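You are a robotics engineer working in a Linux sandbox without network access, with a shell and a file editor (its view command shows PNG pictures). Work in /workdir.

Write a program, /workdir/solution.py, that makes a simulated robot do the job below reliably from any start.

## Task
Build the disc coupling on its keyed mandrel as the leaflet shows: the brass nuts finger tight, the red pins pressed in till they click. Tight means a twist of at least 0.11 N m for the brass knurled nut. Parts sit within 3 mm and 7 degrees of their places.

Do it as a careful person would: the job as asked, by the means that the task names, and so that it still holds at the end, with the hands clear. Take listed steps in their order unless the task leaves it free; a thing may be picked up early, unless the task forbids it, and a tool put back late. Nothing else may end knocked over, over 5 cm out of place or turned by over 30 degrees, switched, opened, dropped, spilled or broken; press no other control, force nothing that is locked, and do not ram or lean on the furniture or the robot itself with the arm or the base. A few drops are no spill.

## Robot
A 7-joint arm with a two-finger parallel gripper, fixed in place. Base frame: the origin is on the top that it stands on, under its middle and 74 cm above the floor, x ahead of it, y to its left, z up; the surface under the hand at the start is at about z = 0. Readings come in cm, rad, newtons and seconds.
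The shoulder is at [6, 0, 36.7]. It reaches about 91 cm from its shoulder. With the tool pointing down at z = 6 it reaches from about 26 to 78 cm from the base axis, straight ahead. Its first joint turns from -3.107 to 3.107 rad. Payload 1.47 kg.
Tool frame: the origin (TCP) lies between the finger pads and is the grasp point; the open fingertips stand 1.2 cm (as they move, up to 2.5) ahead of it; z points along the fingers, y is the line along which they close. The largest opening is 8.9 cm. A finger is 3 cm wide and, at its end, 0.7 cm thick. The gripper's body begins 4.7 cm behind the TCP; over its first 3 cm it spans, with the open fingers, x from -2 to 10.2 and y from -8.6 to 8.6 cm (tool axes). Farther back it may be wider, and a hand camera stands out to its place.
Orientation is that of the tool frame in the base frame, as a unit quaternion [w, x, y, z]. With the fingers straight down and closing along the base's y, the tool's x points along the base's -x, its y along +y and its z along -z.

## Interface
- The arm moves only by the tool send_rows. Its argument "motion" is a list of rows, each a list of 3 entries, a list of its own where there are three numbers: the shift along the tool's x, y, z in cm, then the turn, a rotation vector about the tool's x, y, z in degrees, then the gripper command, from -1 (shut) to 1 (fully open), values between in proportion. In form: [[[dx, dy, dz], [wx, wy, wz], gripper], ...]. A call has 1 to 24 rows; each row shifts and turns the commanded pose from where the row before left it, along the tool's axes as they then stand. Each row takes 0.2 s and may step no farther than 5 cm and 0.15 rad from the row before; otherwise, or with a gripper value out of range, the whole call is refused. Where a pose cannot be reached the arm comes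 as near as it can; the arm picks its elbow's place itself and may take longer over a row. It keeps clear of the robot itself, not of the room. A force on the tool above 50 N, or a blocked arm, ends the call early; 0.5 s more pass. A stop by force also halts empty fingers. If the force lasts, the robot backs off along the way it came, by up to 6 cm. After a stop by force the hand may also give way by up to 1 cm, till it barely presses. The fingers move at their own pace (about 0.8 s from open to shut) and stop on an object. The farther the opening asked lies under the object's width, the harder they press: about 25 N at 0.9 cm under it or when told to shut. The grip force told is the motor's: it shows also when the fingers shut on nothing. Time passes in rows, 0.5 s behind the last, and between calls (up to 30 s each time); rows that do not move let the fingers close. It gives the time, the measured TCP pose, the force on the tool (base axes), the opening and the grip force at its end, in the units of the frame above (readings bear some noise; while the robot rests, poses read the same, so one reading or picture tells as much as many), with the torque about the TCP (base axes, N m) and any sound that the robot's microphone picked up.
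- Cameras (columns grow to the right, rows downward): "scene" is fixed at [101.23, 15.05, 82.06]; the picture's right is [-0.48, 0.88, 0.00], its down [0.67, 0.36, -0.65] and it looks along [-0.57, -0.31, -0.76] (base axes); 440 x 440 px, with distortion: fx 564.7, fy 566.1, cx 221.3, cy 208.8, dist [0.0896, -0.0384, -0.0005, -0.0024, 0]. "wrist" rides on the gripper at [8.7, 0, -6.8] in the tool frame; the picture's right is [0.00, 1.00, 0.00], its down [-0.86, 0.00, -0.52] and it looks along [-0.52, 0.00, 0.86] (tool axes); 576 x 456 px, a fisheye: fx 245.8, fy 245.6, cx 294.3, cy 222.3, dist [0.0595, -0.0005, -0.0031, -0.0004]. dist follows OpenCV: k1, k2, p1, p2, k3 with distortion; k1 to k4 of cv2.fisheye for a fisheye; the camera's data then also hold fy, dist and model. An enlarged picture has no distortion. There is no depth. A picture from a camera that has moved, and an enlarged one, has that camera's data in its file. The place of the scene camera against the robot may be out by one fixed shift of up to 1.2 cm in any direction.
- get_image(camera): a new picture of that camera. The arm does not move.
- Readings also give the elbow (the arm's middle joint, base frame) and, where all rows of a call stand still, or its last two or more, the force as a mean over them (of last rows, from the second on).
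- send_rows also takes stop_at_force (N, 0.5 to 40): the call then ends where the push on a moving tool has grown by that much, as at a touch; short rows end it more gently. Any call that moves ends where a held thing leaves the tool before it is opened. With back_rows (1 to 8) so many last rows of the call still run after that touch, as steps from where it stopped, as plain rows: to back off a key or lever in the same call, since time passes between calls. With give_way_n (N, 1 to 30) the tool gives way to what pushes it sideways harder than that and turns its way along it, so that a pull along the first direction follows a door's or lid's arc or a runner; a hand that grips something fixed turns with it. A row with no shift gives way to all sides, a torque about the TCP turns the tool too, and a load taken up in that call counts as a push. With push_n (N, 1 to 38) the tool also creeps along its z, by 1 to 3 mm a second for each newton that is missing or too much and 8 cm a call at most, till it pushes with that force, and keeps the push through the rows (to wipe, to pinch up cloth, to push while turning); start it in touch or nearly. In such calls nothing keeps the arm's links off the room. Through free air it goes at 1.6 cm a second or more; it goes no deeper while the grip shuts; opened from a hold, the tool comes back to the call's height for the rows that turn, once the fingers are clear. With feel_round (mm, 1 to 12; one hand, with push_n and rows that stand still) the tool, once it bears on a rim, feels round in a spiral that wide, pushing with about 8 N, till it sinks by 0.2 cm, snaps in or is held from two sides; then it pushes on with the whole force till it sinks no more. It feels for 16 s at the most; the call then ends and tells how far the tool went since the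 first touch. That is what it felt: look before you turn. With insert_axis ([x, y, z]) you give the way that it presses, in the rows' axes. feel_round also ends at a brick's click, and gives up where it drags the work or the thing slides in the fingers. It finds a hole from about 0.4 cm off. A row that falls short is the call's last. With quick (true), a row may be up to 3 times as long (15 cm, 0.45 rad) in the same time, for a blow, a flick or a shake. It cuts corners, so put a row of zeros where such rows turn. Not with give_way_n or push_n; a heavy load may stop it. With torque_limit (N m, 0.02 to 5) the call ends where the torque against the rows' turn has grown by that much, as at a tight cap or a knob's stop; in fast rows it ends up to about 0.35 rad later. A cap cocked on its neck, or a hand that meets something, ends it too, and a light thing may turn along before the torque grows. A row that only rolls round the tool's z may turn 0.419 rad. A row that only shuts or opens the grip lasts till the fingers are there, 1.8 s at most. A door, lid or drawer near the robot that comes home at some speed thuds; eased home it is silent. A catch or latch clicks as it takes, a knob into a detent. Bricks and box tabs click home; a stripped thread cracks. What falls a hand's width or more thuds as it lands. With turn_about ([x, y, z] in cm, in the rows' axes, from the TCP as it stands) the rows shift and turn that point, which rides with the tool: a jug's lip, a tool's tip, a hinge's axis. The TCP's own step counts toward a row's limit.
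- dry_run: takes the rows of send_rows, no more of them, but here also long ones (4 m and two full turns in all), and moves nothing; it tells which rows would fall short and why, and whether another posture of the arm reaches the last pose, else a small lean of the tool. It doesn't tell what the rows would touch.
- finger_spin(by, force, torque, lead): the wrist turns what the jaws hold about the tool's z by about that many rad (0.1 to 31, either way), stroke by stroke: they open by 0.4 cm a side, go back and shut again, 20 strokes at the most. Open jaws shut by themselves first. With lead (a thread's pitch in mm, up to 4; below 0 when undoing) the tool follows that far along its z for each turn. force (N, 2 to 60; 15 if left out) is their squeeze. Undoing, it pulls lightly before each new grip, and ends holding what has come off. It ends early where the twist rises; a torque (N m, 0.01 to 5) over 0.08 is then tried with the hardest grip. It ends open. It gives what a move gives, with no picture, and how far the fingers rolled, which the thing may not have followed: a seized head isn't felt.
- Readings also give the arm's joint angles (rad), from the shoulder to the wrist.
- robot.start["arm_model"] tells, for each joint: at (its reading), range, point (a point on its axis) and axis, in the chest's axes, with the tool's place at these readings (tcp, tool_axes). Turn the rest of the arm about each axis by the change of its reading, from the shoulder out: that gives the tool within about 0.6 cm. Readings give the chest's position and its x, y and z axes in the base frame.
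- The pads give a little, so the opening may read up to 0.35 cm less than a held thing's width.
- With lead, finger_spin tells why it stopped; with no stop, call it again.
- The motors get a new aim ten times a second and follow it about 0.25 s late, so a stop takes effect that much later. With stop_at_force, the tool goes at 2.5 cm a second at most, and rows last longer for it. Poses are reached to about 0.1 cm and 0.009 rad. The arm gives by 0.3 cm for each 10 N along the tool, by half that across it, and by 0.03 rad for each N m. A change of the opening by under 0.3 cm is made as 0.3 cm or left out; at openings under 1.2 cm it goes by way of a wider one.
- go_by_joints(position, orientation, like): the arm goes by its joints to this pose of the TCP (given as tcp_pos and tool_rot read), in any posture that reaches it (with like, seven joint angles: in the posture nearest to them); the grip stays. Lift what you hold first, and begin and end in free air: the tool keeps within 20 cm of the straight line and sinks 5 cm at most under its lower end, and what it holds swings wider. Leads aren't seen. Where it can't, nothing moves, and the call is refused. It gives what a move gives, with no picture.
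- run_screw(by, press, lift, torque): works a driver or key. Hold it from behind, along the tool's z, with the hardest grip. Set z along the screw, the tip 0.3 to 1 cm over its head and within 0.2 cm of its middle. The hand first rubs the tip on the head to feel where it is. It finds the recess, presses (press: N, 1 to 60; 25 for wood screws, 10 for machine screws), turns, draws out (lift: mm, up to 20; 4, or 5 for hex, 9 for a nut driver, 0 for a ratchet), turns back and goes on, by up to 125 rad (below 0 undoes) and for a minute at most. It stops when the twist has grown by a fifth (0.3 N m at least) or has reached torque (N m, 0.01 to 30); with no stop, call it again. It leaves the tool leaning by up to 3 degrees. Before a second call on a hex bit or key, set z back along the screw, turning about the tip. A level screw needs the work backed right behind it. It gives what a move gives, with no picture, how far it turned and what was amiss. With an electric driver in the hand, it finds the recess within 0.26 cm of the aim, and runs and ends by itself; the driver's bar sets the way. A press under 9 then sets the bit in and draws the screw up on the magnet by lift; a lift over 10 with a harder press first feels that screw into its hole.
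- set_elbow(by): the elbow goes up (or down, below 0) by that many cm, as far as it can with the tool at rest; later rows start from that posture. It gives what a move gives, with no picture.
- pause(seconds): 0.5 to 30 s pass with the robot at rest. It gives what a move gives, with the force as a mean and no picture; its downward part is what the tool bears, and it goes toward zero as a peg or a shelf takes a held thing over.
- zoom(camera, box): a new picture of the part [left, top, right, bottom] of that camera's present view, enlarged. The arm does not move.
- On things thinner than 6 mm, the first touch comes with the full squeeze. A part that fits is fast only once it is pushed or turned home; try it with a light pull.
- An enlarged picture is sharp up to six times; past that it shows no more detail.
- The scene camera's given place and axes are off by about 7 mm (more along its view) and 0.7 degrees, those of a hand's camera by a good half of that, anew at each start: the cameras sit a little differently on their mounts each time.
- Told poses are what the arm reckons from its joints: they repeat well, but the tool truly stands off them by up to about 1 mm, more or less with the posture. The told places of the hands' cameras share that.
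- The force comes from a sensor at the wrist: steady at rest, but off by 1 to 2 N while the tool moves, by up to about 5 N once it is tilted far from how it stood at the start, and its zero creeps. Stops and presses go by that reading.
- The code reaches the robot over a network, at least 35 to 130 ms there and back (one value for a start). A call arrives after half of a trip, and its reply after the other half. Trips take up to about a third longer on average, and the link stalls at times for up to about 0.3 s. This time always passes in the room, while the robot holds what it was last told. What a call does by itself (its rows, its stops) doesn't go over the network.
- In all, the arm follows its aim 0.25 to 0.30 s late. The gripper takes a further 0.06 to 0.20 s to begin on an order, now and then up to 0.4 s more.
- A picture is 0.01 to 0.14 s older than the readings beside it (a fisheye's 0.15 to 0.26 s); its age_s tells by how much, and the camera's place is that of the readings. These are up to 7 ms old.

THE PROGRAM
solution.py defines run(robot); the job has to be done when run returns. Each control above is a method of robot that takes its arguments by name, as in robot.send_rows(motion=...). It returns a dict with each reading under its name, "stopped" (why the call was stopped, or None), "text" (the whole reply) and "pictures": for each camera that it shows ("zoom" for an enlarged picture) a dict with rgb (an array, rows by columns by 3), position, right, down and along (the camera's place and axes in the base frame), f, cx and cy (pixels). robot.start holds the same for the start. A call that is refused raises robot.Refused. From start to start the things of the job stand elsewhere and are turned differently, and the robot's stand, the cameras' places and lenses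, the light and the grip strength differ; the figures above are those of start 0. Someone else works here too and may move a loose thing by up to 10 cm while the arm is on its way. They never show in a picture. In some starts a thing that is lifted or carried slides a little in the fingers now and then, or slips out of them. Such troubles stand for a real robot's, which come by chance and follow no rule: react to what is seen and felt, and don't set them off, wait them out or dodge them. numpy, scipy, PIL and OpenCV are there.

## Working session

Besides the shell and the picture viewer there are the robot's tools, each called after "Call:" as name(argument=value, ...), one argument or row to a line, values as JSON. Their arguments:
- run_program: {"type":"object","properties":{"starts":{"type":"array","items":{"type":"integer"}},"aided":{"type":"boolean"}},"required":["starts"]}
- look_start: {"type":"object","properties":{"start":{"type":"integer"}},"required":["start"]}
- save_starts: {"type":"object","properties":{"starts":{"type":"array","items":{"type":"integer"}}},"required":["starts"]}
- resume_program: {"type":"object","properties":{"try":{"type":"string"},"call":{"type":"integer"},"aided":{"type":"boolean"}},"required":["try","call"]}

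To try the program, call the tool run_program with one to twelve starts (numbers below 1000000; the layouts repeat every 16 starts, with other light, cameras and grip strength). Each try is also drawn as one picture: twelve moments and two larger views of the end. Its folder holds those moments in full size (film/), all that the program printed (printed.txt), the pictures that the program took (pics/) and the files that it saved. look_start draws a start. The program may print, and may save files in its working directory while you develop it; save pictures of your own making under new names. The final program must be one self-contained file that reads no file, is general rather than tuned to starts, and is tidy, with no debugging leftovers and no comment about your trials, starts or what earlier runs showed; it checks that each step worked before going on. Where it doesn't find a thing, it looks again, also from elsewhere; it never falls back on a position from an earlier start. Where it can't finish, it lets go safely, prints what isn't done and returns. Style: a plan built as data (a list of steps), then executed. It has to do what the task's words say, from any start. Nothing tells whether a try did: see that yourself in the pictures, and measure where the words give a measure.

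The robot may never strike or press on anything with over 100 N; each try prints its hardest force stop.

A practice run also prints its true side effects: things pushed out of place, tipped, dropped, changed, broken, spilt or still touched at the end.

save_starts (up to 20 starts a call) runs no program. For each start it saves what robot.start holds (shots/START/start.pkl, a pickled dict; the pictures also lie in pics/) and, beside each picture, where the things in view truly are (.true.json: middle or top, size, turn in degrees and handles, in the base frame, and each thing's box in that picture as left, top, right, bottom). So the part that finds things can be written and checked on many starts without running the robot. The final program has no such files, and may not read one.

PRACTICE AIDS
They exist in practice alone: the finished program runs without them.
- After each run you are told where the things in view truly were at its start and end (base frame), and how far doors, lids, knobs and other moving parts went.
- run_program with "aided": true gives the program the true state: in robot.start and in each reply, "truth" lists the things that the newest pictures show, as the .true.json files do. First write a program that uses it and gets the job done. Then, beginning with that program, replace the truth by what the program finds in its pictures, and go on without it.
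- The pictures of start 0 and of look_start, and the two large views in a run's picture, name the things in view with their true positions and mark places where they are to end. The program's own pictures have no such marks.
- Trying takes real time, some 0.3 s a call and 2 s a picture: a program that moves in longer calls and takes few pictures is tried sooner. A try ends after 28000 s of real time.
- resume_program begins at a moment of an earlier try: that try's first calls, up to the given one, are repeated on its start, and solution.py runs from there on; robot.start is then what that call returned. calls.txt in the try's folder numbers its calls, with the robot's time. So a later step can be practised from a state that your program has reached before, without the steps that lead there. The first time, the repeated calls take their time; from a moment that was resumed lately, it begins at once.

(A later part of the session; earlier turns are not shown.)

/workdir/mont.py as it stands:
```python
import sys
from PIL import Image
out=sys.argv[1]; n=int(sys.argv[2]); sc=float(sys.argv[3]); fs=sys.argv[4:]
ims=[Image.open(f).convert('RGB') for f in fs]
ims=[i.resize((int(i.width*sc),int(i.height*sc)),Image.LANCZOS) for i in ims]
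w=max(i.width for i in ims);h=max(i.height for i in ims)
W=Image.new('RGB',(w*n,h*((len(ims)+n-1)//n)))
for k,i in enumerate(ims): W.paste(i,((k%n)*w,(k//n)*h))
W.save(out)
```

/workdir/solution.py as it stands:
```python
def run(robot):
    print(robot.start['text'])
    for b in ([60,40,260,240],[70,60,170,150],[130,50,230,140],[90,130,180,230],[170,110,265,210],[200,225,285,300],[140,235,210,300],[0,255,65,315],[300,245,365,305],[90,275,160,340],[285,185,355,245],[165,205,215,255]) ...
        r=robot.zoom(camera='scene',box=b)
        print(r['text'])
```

View /tmp/a.png

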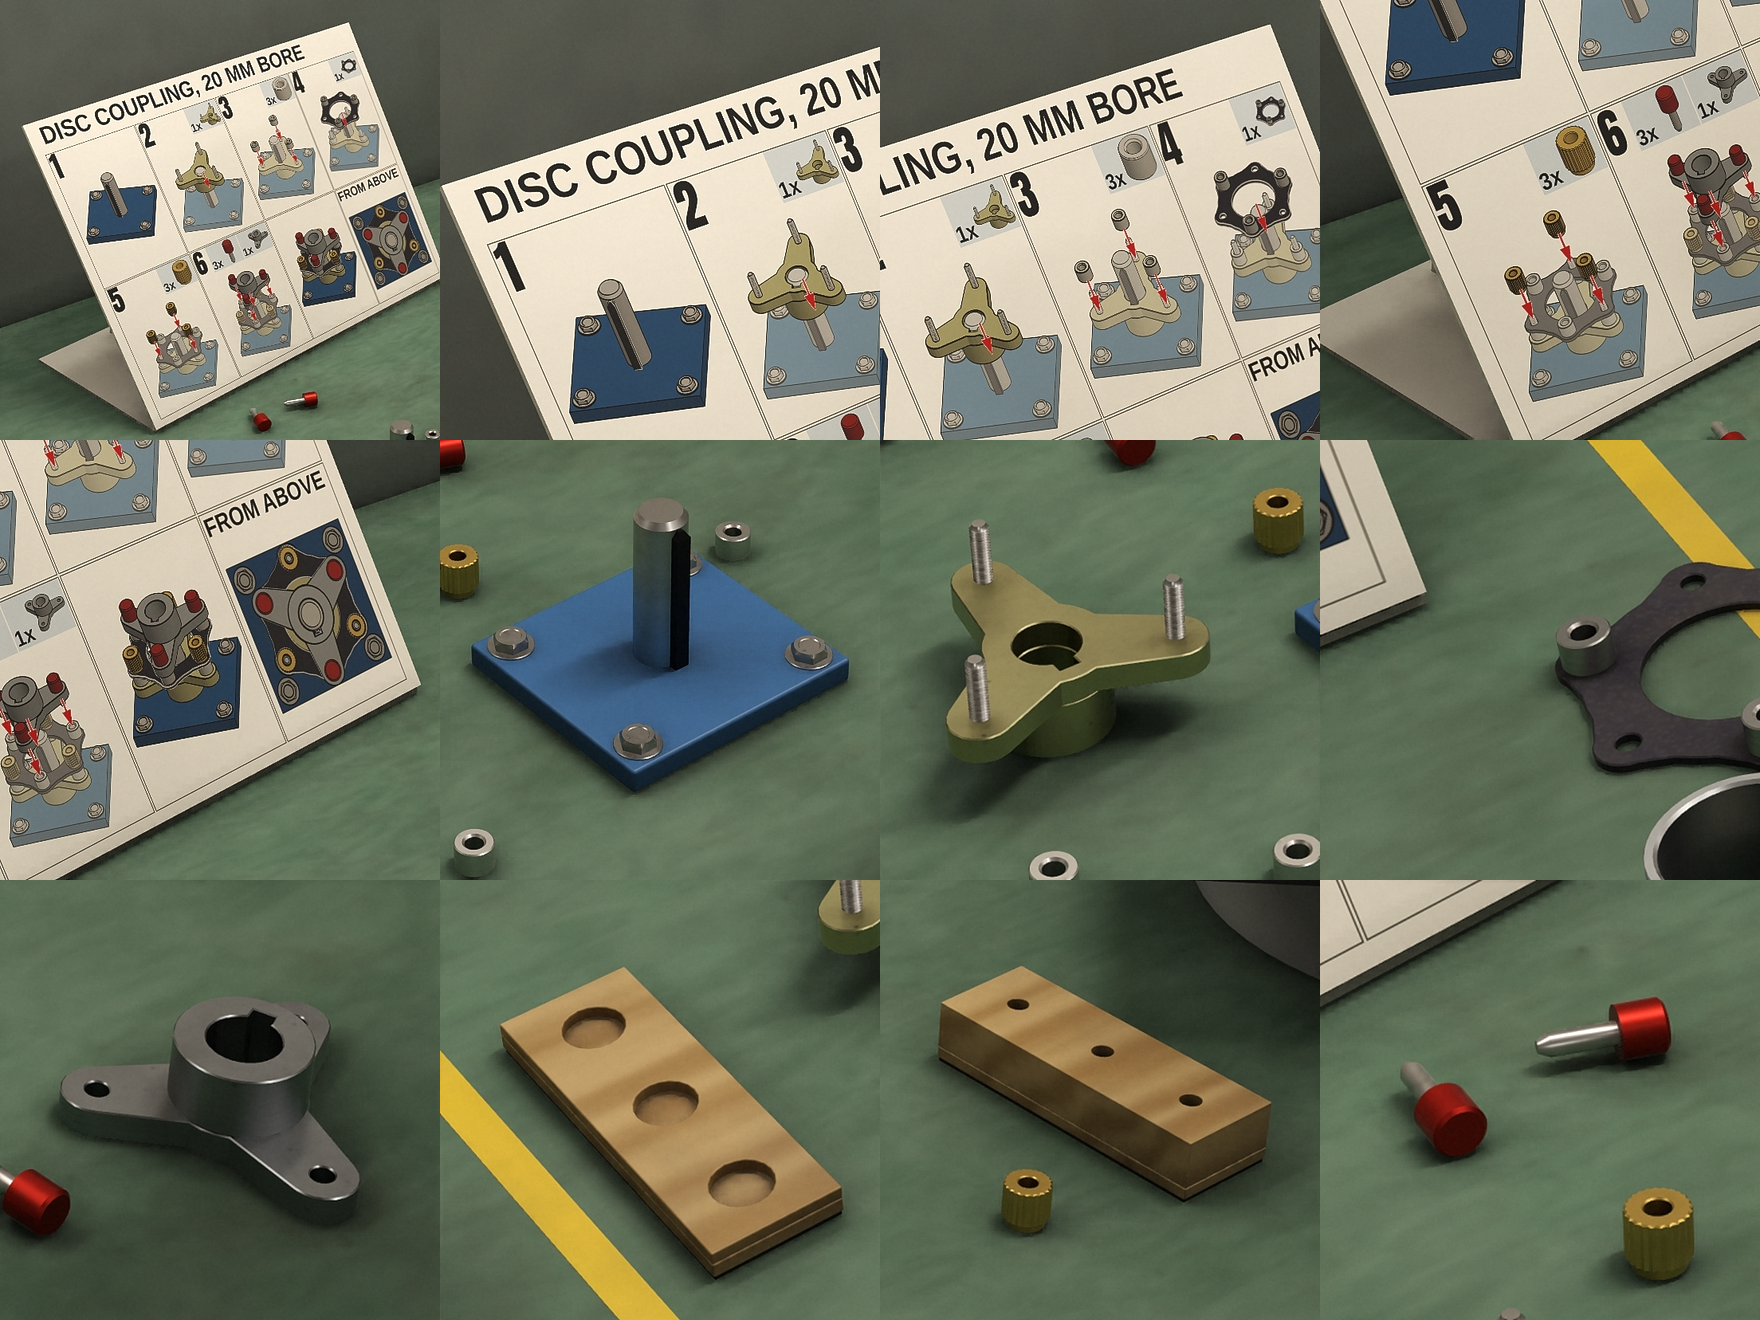

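```bash
cd /workdir; python3 -c "
import json,pickle,numpy as np
for s in range(16):
    d=pickle.load(open(f'shots/{s}/start.pkl','rb'))
    m=d['arm_model']
    T={}
    for c in ('scene','wrist'):
        for t in json.load(open(f'shots/{s}/pics/000_{c}.true.json'))['things']:
            T[(t['name'],tuple(t.get('centre',t.get('top'))))]=t
    r=sorted(round(float(np.hypot(k[1][0]-m['point'][0][0],k[1][1]-m['point'][0][1])),1) for k in T if k[0] not in('leaflet',) and 'block' not in k[0])
    w=d['pictures']['wrist']
    print(s,m['point'][0],d['chest position'],d['joint angles'],r[:2],r[-2:],w['f'],w['cx'],w['cy'],w['dist'])
    if s==5: print([t for k,t in T.items() if k[0]=='leaflet'])
"
python3 mont.py /tmp/a.png 4 0.8 shots/{1,2,3,4,5,6,7,8,9,10,11,12,13,14,15,0}/pics/000_wrist.png
```

```text
0 [6.0, 0.0, 0.0] [-0.03, 0.0, 36.69] [-1.749, -0.939, 1.18, 2.199, 0.848, 1.471, 2.243] [28.7, 37.1] [71.5, 73.1] 245.8 294.3 222.3 [ 0.0595 -0.0005 -0.0031 -0.0004]
1 [6.0, 0.0, 0.0] [0.01, 0.0, 36.7] [-1.403, -0.335, 0.086, 2.405, 0.031, 1.072, 1.803] [30.4, 32.6] [64.0, 67.9] 245.8 294.3 222.3 [ 0.0595 -0.0005 -0.0031 -0.0004]
2 [6.0, 0.0, 0.0] [-0.0, 0.01, 36.69] [-1.817, -0.934, 1.19, 2.204, 0.85, 1.459, 2.175] [25.9, 29.6] [58.1, 67.2] 245.8 294.3 222.3 [ 0.0595 -0.0005 -0.0031 -0.0004]
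3 [6.0, 0.0, 0.0] [0.01, 0.0, 36.69] [1.6, -0.614, -1.286, 1.962, -0.595, 1.407, -2.658] [22.3, 22.4] [54.5, 71.8] 245.8 294.3 222.3 [ 0.0595 -0.0005 -0.0031 -0.0004]
4 [6.0, 0.0, 0.0] [0.01, 0.01, 36.71] [-1.817, -0.944, 1.271, 2.271, 0.909, 1.375, 2.162] [26.1, 34.4] [60.7, 74.6] 245.8 294.3 222.3 [ 0.0595 -0.0005 -0.0031 -0.0004]
5 [6.0, 0.0, 0.0] [-0.0, 0.0, 36.72] [-0.815, -0.553, 0.096, 2.576, 0.056, 1.117, 2.382] [17.0, 30.2] [56.3, 62.4] 245.8 294.3 222.3 [ 0.0595 -0.0005 -0.0031 -0.0004]
[{'name': 'leaflet', 'centre': [22.7, -47.1, 13.3], 'size': [42.0, 19.3, 26.5], 'yaw': 133.0, 'tilt': 0, 'foot_top_z': [0.0, 26.5], 'box': [-3, -75, 269, 269]}]
6 [6.0, 0.0, 0.0] [-0.01, -0.01, 36.69] [1.096, -0.14, 0.108, 2.292, 0.017, 0.988, -1.948] [25.6, 32.9] [77.7, 80.6] 245.8 294.3 222.3 [ 0.0595 -0.0005 -0.0031 -0.0004]
7 [6.0, 0.0, 0.0] [0.01, -0.0, 36.7] [-0.972, -0.408, 0.103, 2.567, 0.049, 0.981, 2.238] [18.0, 33.8] [60.6, 62.7] 245.8 294.3 222.3 [ 0.0595 -0.0005 -0.0031 -0.0004]
8 [6.0, 0.0, 0.0] [0.01, -0.02, 36.71] [-0.632, 0.037, -0.089, 2.14, 0.003, 0.967, 2.419] [16.1, 26.4] [70.1, 77.6] 245.8 294.3 222.3 [ 0.0595 -0.0005 -0.0031 -0.0004]
9 [6.0, 0.0, 0.0] [-0.0, 0.01, 36.71] [-0.855, -0.079, 0.037, 2.194, 0.003, 1.026, 2.32] [20.4, 21.9] [68.3, 69.0] 245.8 294.3 222.3 [ 0.0595 -0.0005 -0.0031 -0.0004]
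10 [6.0, 0.0, 0.0] [-0.01, -0.03, 36.7] [-1.651, -0.894, 1.131, 2.15, 0.785, 1.503, 2.353] [16.4, 27.0] [49.2, 71.9] 245.8 294.3 222.3 [ 0.0595 -0.0005 -0.0031 -0.0004]
11 [6.0, 0.0, 0.0] [-0.01, -0.01, 36.69] [1.618, -0.752, -1.094, 2.121, -0.658, 1.457, -2.388] [12.4, 16.9] [56.6, 71.6] 245.8 294.3 222.3 [ 0.0595 -0.0005 -0.0031 -0.0004]
12 [6.0, 0.0, 0.0] [-0.0, -0.01, 36.7] [1.019, -0.588, -0.476, 2.567, -0.286, 1.124, -2.402] [18.8, 21.9] [51.4, 58.9] 245.8 294.3 222.3 [ 0.0595 -0.0005 -0.0031 -0.0004]
13 [6.0, 0.0, 0.0] [0.01, -0.01, 36.71] [-1.023, -0.183, 0.545, 2.131, 0.101, 1.168, 2.616] [22.4, 24.4] [59.6, 66.1] 245.8 294.3 222.3 [ 0.0595 -0.0005 -0.0031 -0.0004]
14 [6.0, 0.0, 0.0] [-0.0, -0.0, 36.7] [-1.6, -0.353, 0.08, 2.375, 0.03, 1.119, 1.604] [29.5, 32.2] [58.8, 69.2] 245.8 294.3 222.3 [ 0.0595 -0.0005 -0.0031 -0.0004]
15 [6.0, 0.0, 0.0] [0.0, -0.02, 36.71] [-1.103, -0.506, 0.087, 2.375, 0.044, 1.271, 2.101] [13.9, 21.2] [66.2, 72.7] 245.8 294.3 222.3 [ 0.0595 -0.0005 -0.0031 -0.0004]
```

View /tmp/a.png

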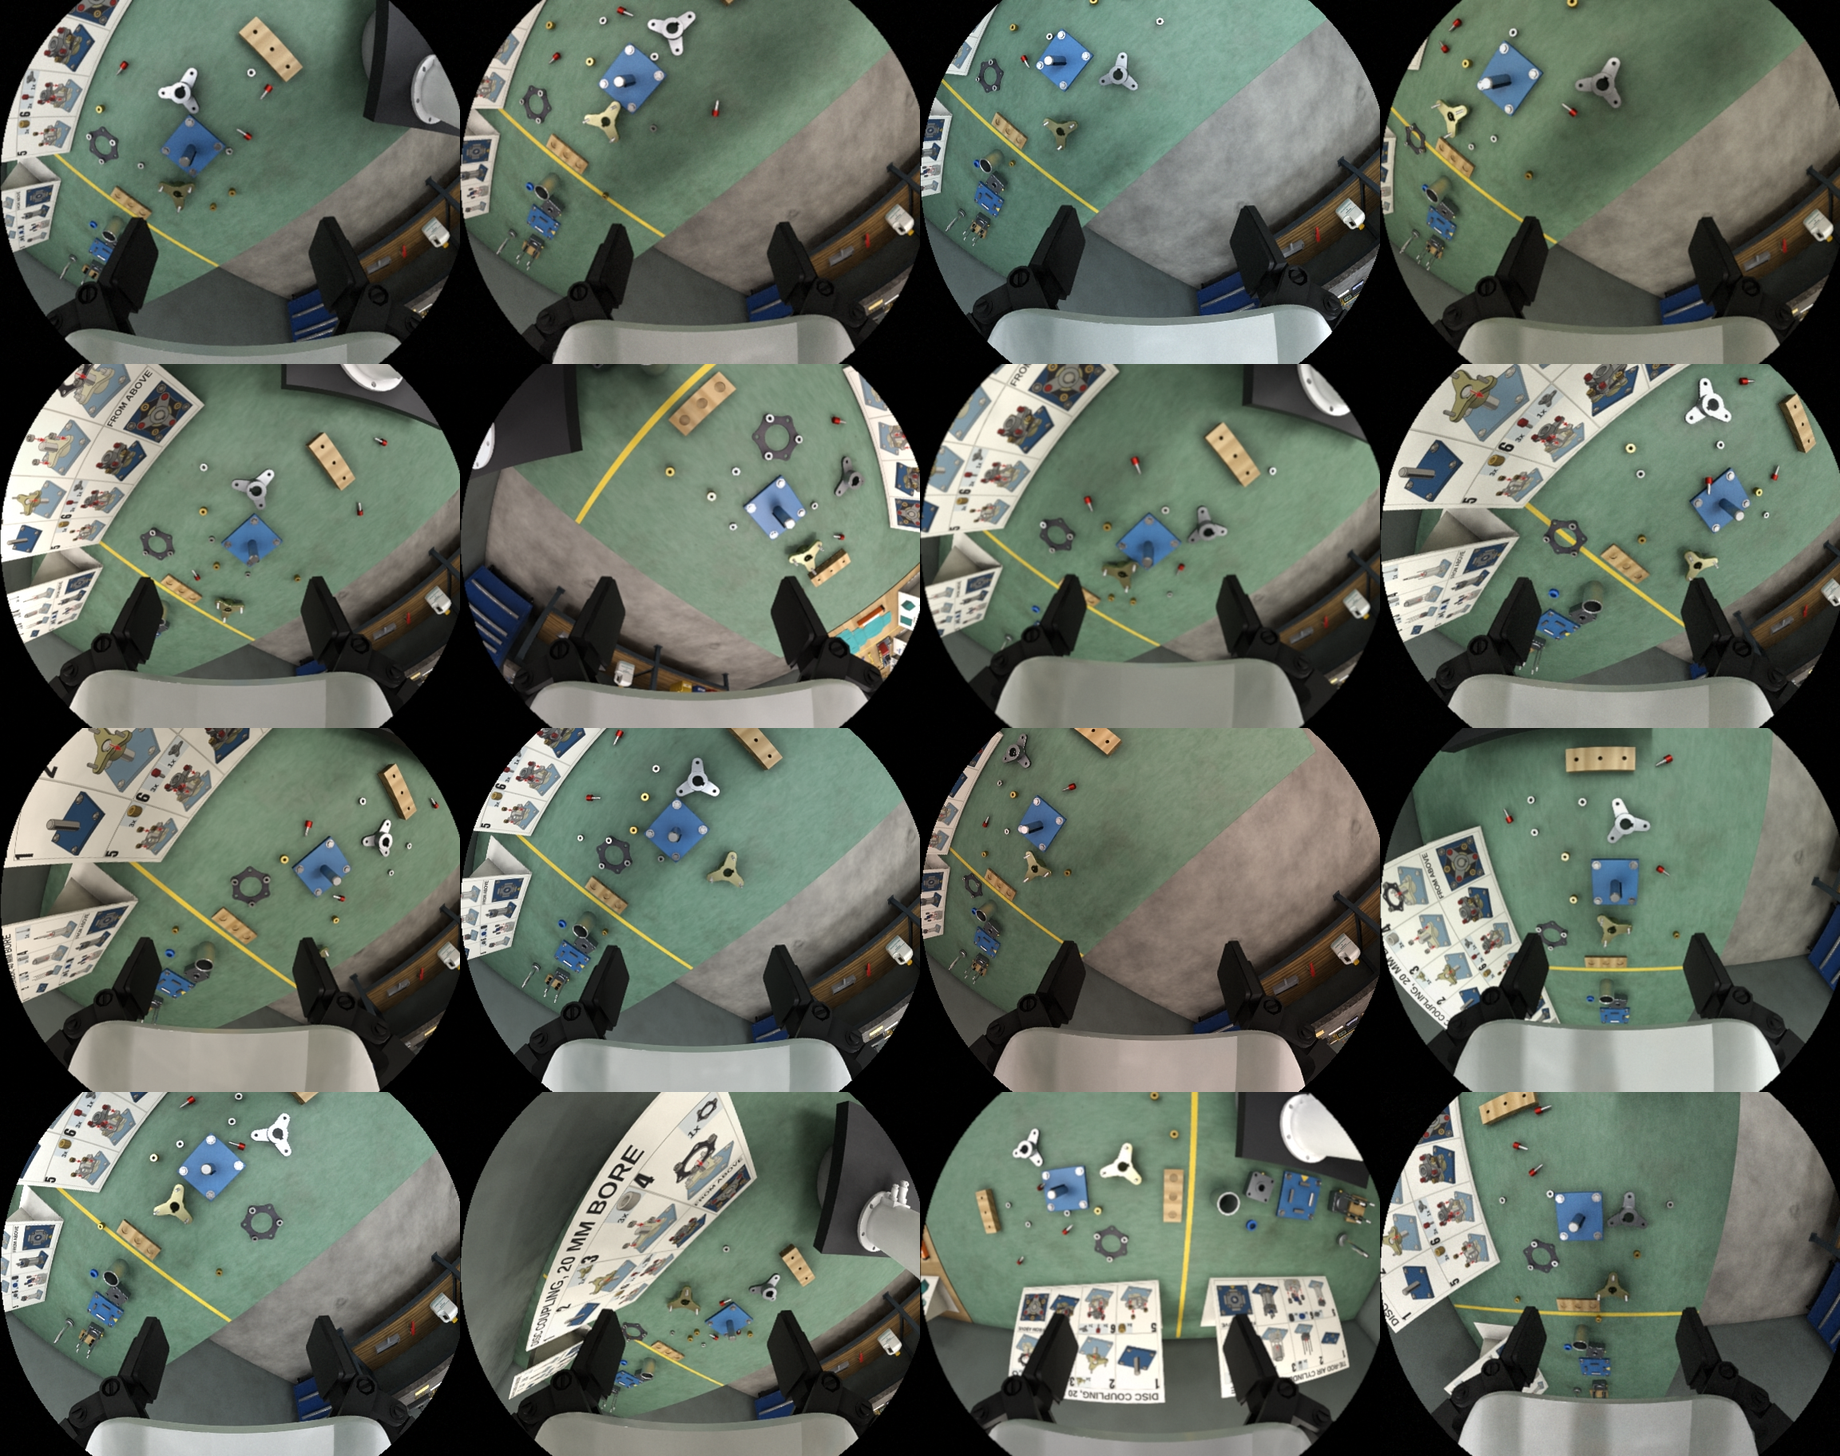

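```bash
mkdir -p /workdir/dev && cd /workdir && cat > dev/lib0.py <<'E'
import numpy as np, cv2, pickle, time
from scipy.spatial.transform import Rotation as Rot
def rv(v): return Rot.from_rotvec(v).as_matrix()
def lg(R): return Rot.from_matrix(R).as_rotvec()
def quat2R(q): return Rot.from_quat([q[1],q[2],q[3],q[0]]).as_matrix()
def R2quat(R):
    q=Rot.from_matrix(R).as_quat(); return [float(q[3]),float(q[0]),float(q[1]),float(q[2])]
DOWN=np.diag([-1.,1,-1])
def down(yaw,tilt=0): return rv([0,0,np.radians(yaw)])@DOWN@rv([0,np.radians(tilt),0])
class A:
    def __init__(s,robot):
        s.r=robot; s.g=1.0; s.take(robot.start); s.log=[]
    def take(s,r):
        s.last=r; s.p=np.array(r['tcp_pos']); s.R=quat2R(r['tool_rot']); return r
    def rows(s,p,R,step=3.0,turn=0.13,g=None,hold=0):
        g=s.g if g is None else g
        d=np.array(p)-s.p; w=lg(s.R.T@R)
        n=max(1,int(np.ceil(max(np.linalg.norm(d)/step,np.linalg.norm(w)/turn))))
        out=[];Rc=s.R
        for i in range(n):
            out.append([[float(x) for x in Rc.T@d/n],[float(x) for x in np.degrees(w/n)],g]); Rc=Rc@rv(w/n)
        return out+[[[0,0,0],[0,0,0],g]]*hold
    def move(s,p,R=None,step=3.0,hold=0,**k):
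        R=s.R if R is None else R
        rows=s.rows(p,R,step,hold=hold)
        for i in range(0,len(rows),24):
            r=s.take(s.r.send_rows(motion=rows[i:i+24],**k))
            if r['stopped']: print('STOP',r['stopped']); break
        return r
    def grip(s,w):
        s.g=float(np.clip(w/8.9*2-1,-1,1))
        return s.take(s.r.send_rows(motion=[[[0,0,0],[0,0,0],s.g]]))
    def pic(s,tag=''):
        r=s.r.get_image(camera='wrist'); p=r['pictures']['wrist']; s.log.append((tag,'wrist',p,s.last)); s.cam=p; return p
    def zoom(s,P,half,tag=''):
        u=proj(s.cam,np.array([P],float))[0]
        b=[int(u[0]-half),int(u[1]-half*456/576),int(u[0]+half),int(u[1]+half*456/576)]
        r=s.r.zoom(camera='wrist',box=b); p=r['pictures']['zoom']; s.log.append((tag,'zoom',p,s.last)); return p
    def save(s): pickle.dump(s.log,open('log.pkl','wb'))
def proj(c,P):
    d=P-c['position']; x=d@c['right']; y=d@c['down']; z=d@c['along']
    if c.get('model')=='fisheye':
        r=np.hypot(x,y)+1e-12; t=np.arctan2(r,z); k=c['dist']; t2=t*t
        td=t*(1+t2*(k[0]+t2*(k[1]+t2*(k[2]+t2*k[3]))))
        return np.stack([c['cx']+c['f']*td*x/r,c['cy']+c['fy']*td*y/r],-1)
    return np.stack([c['cx']+c['f']*x/z,c['cy']+c.get('fy',c['f'])*y/z],-1)
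E
cat > dev/t1.py <<'E'
def run(robot):
    a=A(robot)
    t=time.time()
    r=a.move([40,-25,20],down(0)); print(time.time()-t, r.keys(), r['pictures'].keys()); print(r['text'])
    r=a.take(robot.pause(seconds=0.5)); print(r['text'])
    r=a.move([40,-25,20],down(0)); print(r['text'])
    for i in range(3):
        r=a.take(robot.send_rows(motion=[[[0.03,0,0],[0,0,0],1]])); print(r['tcp_pos'],r['tool_rot'])
    for i in range(3):
        r=a.take(robot.send_rows(motion=[[[0,0,0],[0,0,0],1]])); print(r['tcp_pos'],r['tool_rot'])
    r=robot.dry_run(motion=[[[-50,0,0],[0,0,0],1]]); print(r)
    r=robot.dry_run(motion=[[[-5,0,0],[0,0,0],1],[[0,0,0],[0,0,170],1]]); print(r)
    t=time.time(); r=robot.get_image(camera='wrist'); print(time.time()-t,{k:v for k,v in r.items() if k not in('pictures','truth')})
    for w in (8,7,6,5,4,3,2,1.5,0):
        r=a.grip(w); print(w,r['opening'],r['grasp_force'],r['time_s'])
        if w in (7,4,2,0): a.pic('grip%g'%w)
    a.grip(8.9)
    T={'mandrel':(38.5,-28.5,3),'shub':(41.2,-44.5,2.5),'dhub':(38.1,-12.4,1.4),'ring':(46.5,-62.6,0.5),'pin':(43.2,-19,0.7),'nut':(56.7,-29.2,0.8),'bush':(48.2,-35.6,0.5)}
    for n,P in T.items():
        P=np.array(P)
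        for yaw,off,h in ((-40,8.7,10),(-40,-1,8),(-100,0,8)) if n!='ring' else ((-50,8.7,12),(-50,-5,8),(-90,-4,8)):
            R=down(yaw)
            p=P-R[:,0]*off; p[2]=h+P[2]
            if n=='ring' and off>0: p=P-R[:,0]*-1; p[2]=12
            a.move([a.p[0],a.p[1],16]); a.move([p[0],p[1],16],R); a.move(p,R,hold=1); a.pic(n)
            d=np.linalg.norm(a.cam['position']-P)
            a.zoom(P,246*(7.5 if n in('mandrel','shub','dhub','ring') else 3.2)/d,n)
    print(a.last['text'])
    a.save()
E
cat dev/lib0.py dev/t1.py > solution.py
```

```text
(no output)
```

Call:
run_program(
  starts=[4],
)

```text
start 4: the program crashed; ended at 24 s after 31 calls; force stops 0; side effects: none; picture: runs/004_start4/film.png
truly, at the start (base frame, cm): studded hub middle [41.2, -44.5, 2.5], turned 132.0 degrees; bushed flex ring middle [46.5, -62.6, 0.7], turned -113.0 degrees; drilled hub middle [38.1, -12.4, 1.4], turned -117.0 degrees; spacer bush middle [49.6, -42.3, 0.5], turned -160.0 degrees; spacer bush middle [28.9, -28.0, 0.5], turned 147.0 degrees; spacer bush middle [48.2, -35.6, 0.5], turned 42.0 degrees; brass knurled nut middle [56.7, -29.2, 0.8], turned -12.0 degrees; red drive pin middle [43.2, -19.0, 0.7], turned 137.0 degrees; brass knurled nut middle [32.5, -38.4, 0.8], turned 103.0 degrees; red drive pin middle [27.5, -44.6, 0.7], turned -145.0 degrees; brass knurled nut middle [25.3, -17.6, 0.8], turned 25.0 degrees; red drive pin middle [24.3, -41.1, 0.7], turned -66.0 degrees; pin block middle [18.2, -15.1, 1.2], turned 135.0 degrees
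truly, at the end (base frame, cm): studded hub middle [41.2, -44.5, 2.5], turned 132.0 degrees; bushed flex ring middle [46.5, -62.6, 0.7], turned -113.0 degrees; drilled hub middle [38.1, -12.4, 1.4], turned -117.0 degrees; spacer bush middle [49.6, -42.3, 0.5], turned -160.0 degrees; spacer bush middle [28.9, -28.0, 0.5], turned 147.0 degrees; spacer bush middle [48.2, -35.6, 0.5], turned 42.0 degrees; brass knurled nut middle [56.7, -29.2, 0.8], turned -12.0 degrees; red drive pin middle [43.2, -19.0, 0.7], turned 137.0 degrees; brass knurled nut middle [32.5, -38.4, 0.8], turned 103.0 degrees; red drive pin middle [27.5, -44.6, 0.7], turned -145.0 degrees; brass knurled nut middle [25.3, -17.6, 0.8], turned 25.0 degrees; red drive pin middle [24.3, -41.1, 0.7], turned -66.0 degrees; nut block middle [52.1, -49.0, 0.5], turned 135.0 degrees; cylinder barrel middle [59.6, -56.4, 3.2], turned 135.0 degrees; pin block middle [18.2, -15.1, 1.2], turned 135.0 degrees; front cap middle [68.2, -59.9, 1.6], turned 123.0 degrees
.0, 0.0], [0.0, 0.0, 1.0]]
time_s: 3.8
tcp_pos: [39.98, -25.06, 20.05]
tool_rot: [0.0, -0.001, 1.0, 0.001]
wrist_force: [0.1, 0.0, 0.0]
wrist_torque: [0.01, 0.01, 0.0]
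opening: 8.89
grasp_force: 0.0
joint angles: [-2.311, -0.827, 1.569, 2.316, 0.976, 1.096, 1.803]
elbow: [24.41, 12.39, 56.51]
joints allow a turn about the tool's z of: [1.396, -5.411]
chest position: [0.01, 0.01, 36.71]
chest axes: [[1.0, 0.0, 0.0], [0.0, 1.0, 0.0], [0.0, 0.0, 1.0]]
[39.98, -25.06, 20.05] [0.0, -0.001, 1.0, 0.001]
[39.98, -25.06, 20.05] [0.0, -0.001, 1.0, 0.001]
[39.9, -24.99, 20.05] [0.0, -0.001, 1.0, 0.0]
[39.94, -25.0, 20.04] [0.0, -0.001, 1.0, 0.001]
[39.94, -25.0, 20.04] [0.0, -0.001, 1.0, 0.001]
[39.93, -25.0, 20.04] [0.0, -0.001, 1.0, 0.001]
{'stopped': None, 'text': 'would fall short: row 1 (row 1: joint 1 at its end (1 is at the shoulder); short by 18.5 cm and 0.0 rad; no clear posture reaches the last pose from here)', 'would fall short': 'row 1 (row 1: joint 1 at its end (1 is at the shoulder); short by 18.5 cm and 0.0 rad; no clear posture reaches the last pose from here)', 'pictures': {}}
{'stopped': None, 'text': 'would fall short: row 2 (row 2: joint 7 at its end (1 is at the shoulder); short by 0.0 cm and 1.606 rad; another posture of the arm reaches the last pose)', 'would fall short': 'row 2 (row 2: joint 7 at its end (1 is at the shoulder); short by 0.0 cm and 1.606 rad; another posture of the arm reaches the last pose)', 'pictures': {}}
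1.4389514923095703 {'stopped': None, 'text': 'taken', 'taken': ''}
8 8.01 0.0 9.6
7 7.0 0.0 10.6
6 5.98 0.0 11.6
5 5.0 0.1 12.8
4 3.99 0.0 13.8
3 3.01 0.0 14.8
2 1.99 0.1 15.8
1.5 1.47 0.0 16.9
0 0.0 22.5 18.3
Traceback (most recent call last):
  File "solution.py", line 73, in run
    a.zoom(P,246*(7.5 if n in('mandrel','shub','dhub','ring') else 3.2)/d,n)
    ~~~~~~^^^^^^^^^^^^^^^^^^^^^^^^^^^^^^^^^^^^^^^^^^^^^^^^^^^^^^^^^^^^^^^^^^
  File "solution.py", line 38, in zoom
    r=s.r.zoom(camera='wrist',box=b); p=r['pictures']['zoom']; s.log.append((tag,'zoom',p,s.last)); return p
Refused: -2 is not a number from 0 to 456
```

```bash
cd /workdir; head -48 runs/004_start4/printed.txt | cut -c1-400 | grep -v chest; cat runs/004_start4/calls.txt | cut -c1-150 | head -12; ls runs/004_start4/pics; python3 mont.py /tmp/a.png 3 1 $(ls runs/004_start4/pics/*.png | tail -n +3 | head -9)
```

```text
time_s: 1.9
tcp_pos: [39.99, -25.07, 20.03]
tool_rot: [0.0, -0.001, 1.0, 0.001]
wrist_force: [0.4, 0.5, -0.1]
wrist_torque: [-0.07, 0.06, 0.01]
opening: 8.89
grasp_force: 0.0
joint angles: [-2.313, -0.826, 1.571, 2.314, 0.976, 1.098, 1.803]
elbow: [24.4, 12.3, 56.6]
joints allow a turn about the tool's z of: [1.396, -5.411]
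time_s: 3.0
tcp_pos: [39.98, -25.06, 20.04]
tool_rot: [0.0, -0.001, 1.0, 0.001]
wrist_force: [0.1, -0.3, 0.0]
mean force: [0.06, 0.09, -0.03]
wrist_torque: [0.04, 0.01, 0.01]
opening: 8.89
grasp_force: 0.2
joint angles: [-2.311, -0.827, 1.569, 2.316, 0.976, 1.096, 1.803]
elbow: [24.41, 12.39, 56.51]
time_s: 3.8
tcp_pos: [39.98, -25.06, 20.05]
tool_rot: [0.0, -0.001, 1.0, 0.001]
wrist_force: [0.1, 0.0, 0.0]
wrist_torque: [0.01, 0.01, 0.0]
opening: 8.89
grasp_force: 0.0
joint angles: [-2.311, -0.827, 1.569, 2.316, 0.976, 1.096, 1.803]
elbow: [24.41, 12.39, 56.51]
joints allow a turn about the tool's z of: [1.396, -5.411]
[39.98, -25.06, 20.05] [0.0, -0.001, 1.0, 0.001]
[39.98, -25.06, 20.05] [0.0, -0.001, 1.0, 0.001]
[39.9, -24.99, 20.05] [0.0, -0.001, 1.0, 0.0]
[39.94, -25.0, 20.04] [0.0, -0.001, 1.0, 0.001]
[39.94, -25.0, 20.04] [0.0, -0.001, 1.0, 0.001]
[39.93, -25.0, 20.04] [0.0, -0.001, 1.0, 0.001]
{'stopped': None, 'text': 'would fall short: row 1 (row 1: joint 1 at its end (1 is at the shoulder); short by 18.5 cm and 0.0 rad; no clear posture reaches the last pose from here)', 'would fall short': 'row 1 (row 1: joint 1 at its end (1 is at the shoulder); short by 18.5 cm and 0.0 rad; no clear posture reaches the last pose from here)', 'pictures': {}}
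{'stopped': None, 'text': 'would fall short: row 2 (row 2: joint 7 at its end (1 is at the shoulder); short by 0.0 cm and 1.606 rad; another posture of the arm reaches the last pose)', 'would fall short': 'row 2 (row 2: joint 7 at its end (1 is at the shoulder); short by 0.0 cm and 1.606 rad; another posture of the arm reaches the last pose)', 'pictures': {}}
1.4389514923095703 {'stopped': None, 'text': 'taken', 'taken': ''}
8 8.01 0.0 9.6
7 7.0 0.0 10.6
1 1.9 s send_rows
2 3.0 s pause
3 3.8 s send_rows
4 4.6 s send_rows
5 5.3 s send_rows
6 6.1 s send_rows
7 6.9 s send_rows
8 7.7 s send_rows
9 8.5 s send_rows
10 8.5 s dry_run
11 8.6 s dry_run
12 8.6 s get_image
000_scene.json
000_scene.png
000_wrist.json
000_wrist.png
013_wrist.json
013_wrist.png
017_wrist.json
017_wrist.png
021_wrist.json
021_wrist.png
025_wrist.json
025_wrist.png
028_wrist.json
028_wrist.png
034_wrist.json
034_wrist.png
```

View /tmp/a.png

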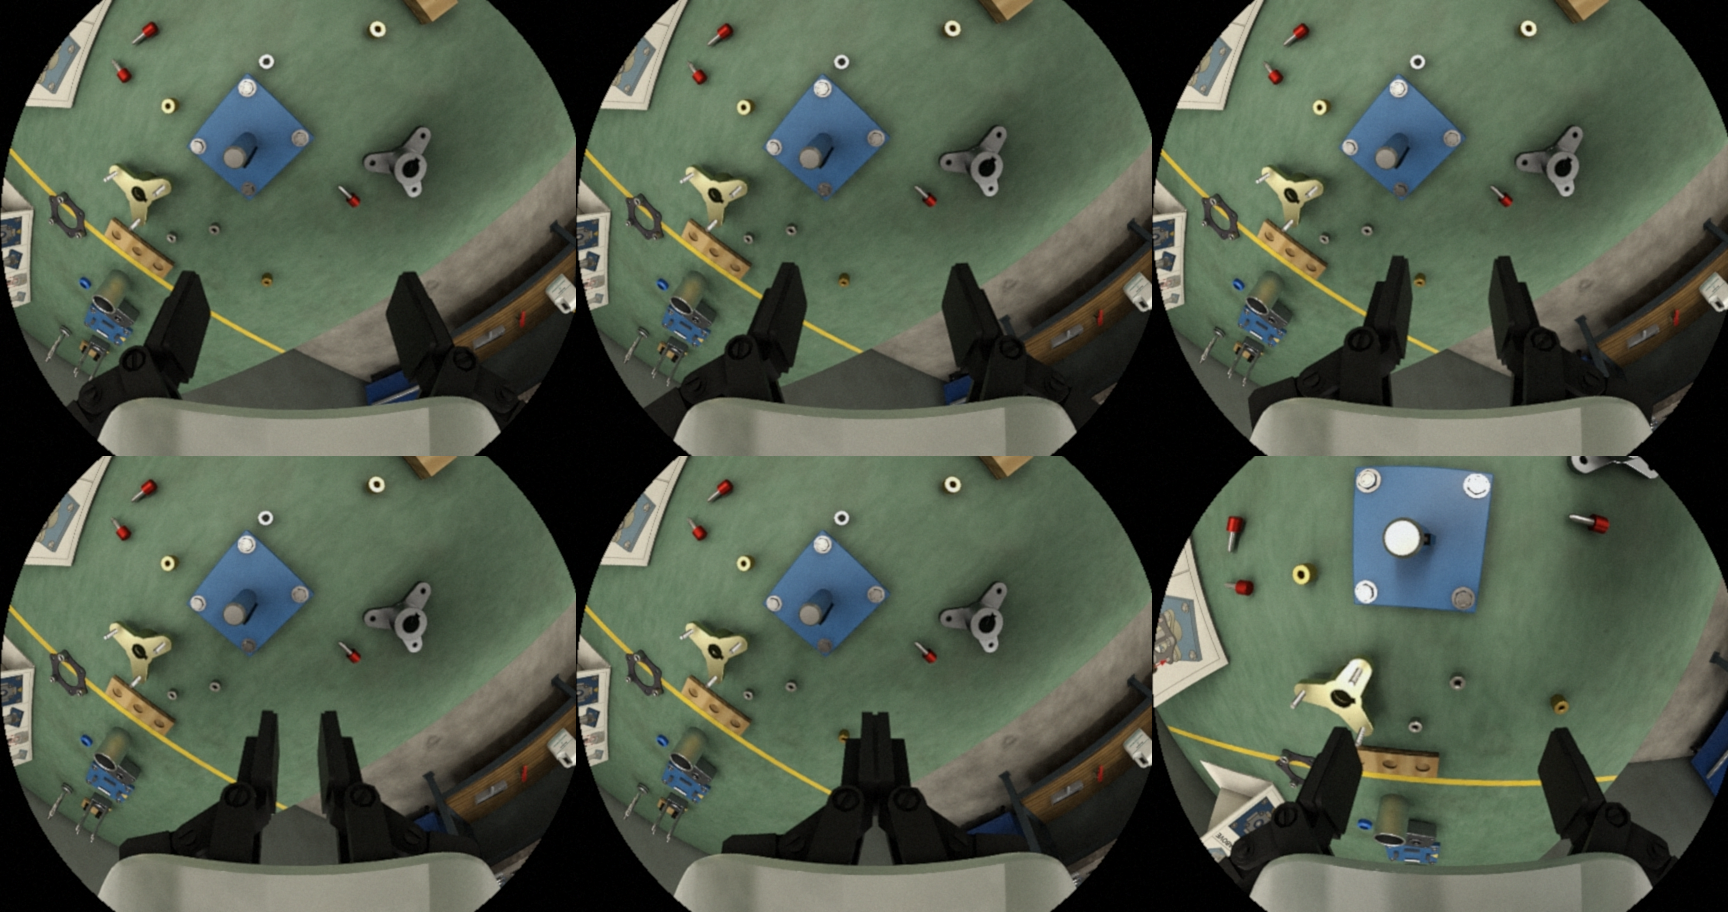

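```bash
cd /workdir && python3 - <<'E'
s=open('dev/lib0.py').read()
s=s.replace("b=[int(u[0]-half),int(u[1]-half*456/576),int(u[0]+half),int(u[1]+half*456/576)]","b=[max(0,int(u[0]-half)),max(0,int(u[1]-half*456/576)),min(576,int(u[0]+half)),min(456,int(u[1]+half*456/576))]")
open('dev/lib0.py','w').write(s)
E
cat > dev/t1.py <<'E'
def run(robot):
    a=A(robot)
    r=a.move([40,-25,20],down(0))
    def show(t,r): print(t,r['tcp_pos'],r['tool_rot'],r['joint angles'],r['wrist_force'])
    show('s',r)
    for d in ([0.02,0,0],[-0.02,0,0],[0,0.02,0],[0,0,0.02]):
        for i in range(10):
            show(d,a.take(robot.send_rows(motion=[[d,[0,0,0],1]])))
    for i in range(6):
        show('big',a.take(robot.send_rows(motion=[[[2*(-1)**i,0,0],[0,0,0],1]])))
    for i in range(6):
        show('upd',a.take(robot.send_rows(motion=[[[0,0,1*(-1)**i],[0,0,0],1]])))
    T={'mandrel':(36.0,-30,3),'shub':(41.2,-44.5,2.5),'dhub':(38.1,-12.4,1.4),'ring':(46.5,-62.6,0.5),'pin':(43.2,-19,0.7),'nut':(56.7,-29.2,0.8),'bush':(48.2,-35.6,0.5)}
    for n,P in T.items():
        P=np.array(P)
        for yaw,off,h in ((-40,5.7,12),(-40,-1,8),(-100,0,8),(50,0,8)) if n!='ring' else ((-50,5,13),(-50,-5,8),(-90,-4,8)):
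            R=down(yaw)
            p=P-R[:,0]*off; p[2]=h+P[2]
            if n=='ring' and off>0: p=P+R[:,0]*3; p[2]=12; R=down(yaw,20)
            a.move([a.p[0],a.p[1],16]); a.move([p[0],p[1],16],R); a.move(p,R,hold=1); a.pic(n)
            d=np.linalg.norm(a.cam['position']-P)
            a.zoom(P,246*(8 if n in('mandrel',) else 6.5 if n in ('shub','dhub','ring') else 3.2)/d,n)
    print(a.last['text'])
    a.save()
E
cat dev/lib0.py dev/t1.py > solution.py
```

```text
(no output)
```

Call:
run_program(
  starts=[4],
  aided=true,
)

```text
start 4: the program ran to its end; ended at 172 s after 188 calls; force stops 0; side effects: none; picture: runs/005_start4/film.png
truly, at the start (base frame, cm): studded hub middle [41.2, -44.5, 2.5], turned 132.0 degrees; bushed flex ring middle [46.5, -62.6, 0.7], turned -113.0 degrees; drilled hub middle [38.1, -12.4, 1.4], turned -117.0 degrees; spacer bush middle [49.6, -42.3, 0.5], turned -160.0 degrees; spacer bush middle [28.9, -28.0, 0.5], turned 147.0 degrees; spacer bush middle [48.2, -35.6, 0.5], turned 42.0 degrees; brass knurled nut middle [56.7, -29.2, 0.8], turned -12.0 degrees; red drive pin middle [43.2, -19.0, 0.7], turned 137.0 degrees; brass knurled nut middle [32.5, -38.4, 0.8], turned 103.0 degrees; red drive pin middle [27.5, -44.6, 0.7], turned -145.0 degrees; brass knurled nut middle [25.3, -17.6, 0.8], turned 25.0 degrees; red drive pin middle [24.3, -41.1, 0.7], turned -66.0 degrees; pin block middle [18.2, -15.1, 1.2], turned 135.0 degrees
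truly, at the end (base frame, cm): studded hub middle [41.2, -44.5, 2.5], turned 132.0 degrees; bushed flex ring middle [46.5, -62.6, 0.7], turned -113.0 degrees; drilled hub middle [38.1, -12.4, 1.4], turned -117.0 degrees; spacer bush middle [49.6, -42.3, 0.5], turned -160.0 degrees; spacer bush middle [28.9, -28.0, 0.5], turned 147.0 degrees; spacer bush middle [48.2, -35.6, 0.5], turned 42.0 degrees; brass knurled nut middle [56.7, -29.2, 0.8], turned -12.0 degrees; red drive pin middle [43.2, -19.0, 0.7], turned 137.0 degrees; brass knurled nut middle [32.5, -38.4, 0.8], turned 103.0 degrees; brass knurled nut middle [25.3, -17.6, 0.8], turned 25.0 degrees; nut block middle [52.1, -49.0, 0.5], turned 135.0 degrees; cylinder barrel middle [59.6, -56.4, 3.2], turned 135.0 degrees; front cap middle [68.2, -59.9, 1.6], turned 123.0 degrees; blue wiper ring middle [61.7, -67.0, 0.5], turned -45.0 degrees; pin block middle [18.2, -15.1, 1.2], turned 135.0 degrees; leaflet middle [7.7, -48.8, 13.3], turned 143.0 degrees
0.001, 1.0, 0.001] [-2.306, -0.829, 1.571, 2.318, 0.979, 1.094, 1.805] [0.1, -0.2, -0.1]
[0, 0, 0.02] [40.01, -24.85, 19.91] [0.0, -0.001, 1.0, 0.001] [-2.306, -0.829, 1.571, 2.318, 0.979, 1.094, 1.805] [0.2, 0.1, -0.3]
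[0, 0, 0.02] [40.01, -24.85, 19.91] [0.0, -0.001, 1.0, 0.001] [-2.306, -0.829, 1.571, 2.318, 0.979, 1.094, 1.805] [0.3, 0.3, -0.2]
[0, 0, 0.02] [40.01, -24.85, 19.91] [0.0, -0.001, 1.0, 0.001] [-2.306, -0.829, 1.571, 2.318, 0.979, 1.094, 1.805] [0.3, -0.3, -0.1]
[0, 0, 0.02] [40.01, -24.84, 19.83] [0.0, -0.001, 1.0, 0.001] [-2.307, -0.829, 1.574, 2.32, 0.981, 1.093, 1.805] [-0.1, -0.2, -0.2]
big [38.0, -24.81, 19.8] [0.001, -0.001, 1.0, 0.001] [-2.269, -0.817, 1.531, 2.379, 0.977, 1.079, 1.77] [0.3, 0.1, -0.3]
big [39.97, -24.88, 19.79] [0.0, -0.001, 1.0, 0.0] [-2.307, -0.841, 1.571, 2.32, 0.991, 1.101, 1.798] [0.0, 0.0, -0.1]
big [37.99, -24.83, 19.85] [0.001, -0.001, 1.0, 0.001] [-2.271, -0.831, 1.525, 2.377, 0.986, 1.089, 1.765] [0.2, 0.2, -0.1]
big [39.92, -24.81, 19.87] [-0.001, -0.001, 1.0, 0.001] [-2.304, -0.836, 1.569, 2.32, 0.984, 1.1, 1.801] [0.0, -0.1, -0.3]
big [37.96, -24.77, 19.85] [0.001, -0.001, 1.0, 0.001] [-2.267, -0.826, 1.525, 2.379, 0.983, 1.086, 1.766] [0.3, 0.0, -0.1]
big [39.98, -24.81, 19.87] [0.0, -0.001, 1.0, 0.0] [-2.304, -0.833, 1.571, 2.32, 0.981, 1.096, 1.805] [0.0, 0.2, 0.1]
upd [39.95, -24.84, 18.88] [0.0, -0.001, 1.0, 0.001] [-2.323, -0.834, 1.602, 2.325, 1.002, 1.073, 1.794] [0.0, 0.1, 0.1]
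upd [39.92, -24.84, 19.79] [0.001, -0.001, 1.0, 0.0] [-2.304, -0.829, 1.573, 2.323, 0.983, 1.091, 1.803] [0.2, 0.1, -0.3]
upd [39.98, -24.86, 18.82] [0.0, -0.001, 1.0, 0.001] [-2.325, -0.833, 1.606, 2.325, 1.002, 1.072, 1.794] [0.2, 0.0, 0.2]
upd [39.93, -24.81, 19.83] [0.001, -0.001, 1.0, 0.0] [-2.304, -0.827, 1.573, 2.323, 0.981, 1.089, 1.805] [0.2, -0.2, 0.0]
upd [39.98, -24.87, 18.9] [0.0, -0.001, 1.0, 0.001] [-2.323, -0.829, 1.604, 2.325, 0.998, 1.072, 1.796] [0.0, -0.1, -0.2]
upd [39.95, -24.83, 19.84] [0.001, -0.001, 1.0, 0.0] [-2.304, -0.826, 1.573, 2.323, 0.979, 1.089, 1.805] [0.0, 0.0, -0.2]
time_s: 172.1
tcp_pos: [48.28, -35.58, 8.54]
tool_rot: [0.0, -0.421, 0.907, -0.002]
wrist_force: [0.0, 0.1, 0.0]
wrist_torque: [-0.01, 0.0, 0.01]
opening: 8.89
grasp_force: 0.1
joint angles: [0.349, 1.712, -1.587, 1.791, 1.707, 1.613, 0.834]
elbow: [35.1, 5.01, 32.7]
joints allow a turn about the tool's z of: [2.094, -3.84]
chest position: [0.01, 0.01, 36.71]
chest axes: [[1.0, 0.0, 0.0], [0.0, 1.0, 0.0], [0.0, 0.0, 1.0]]
```

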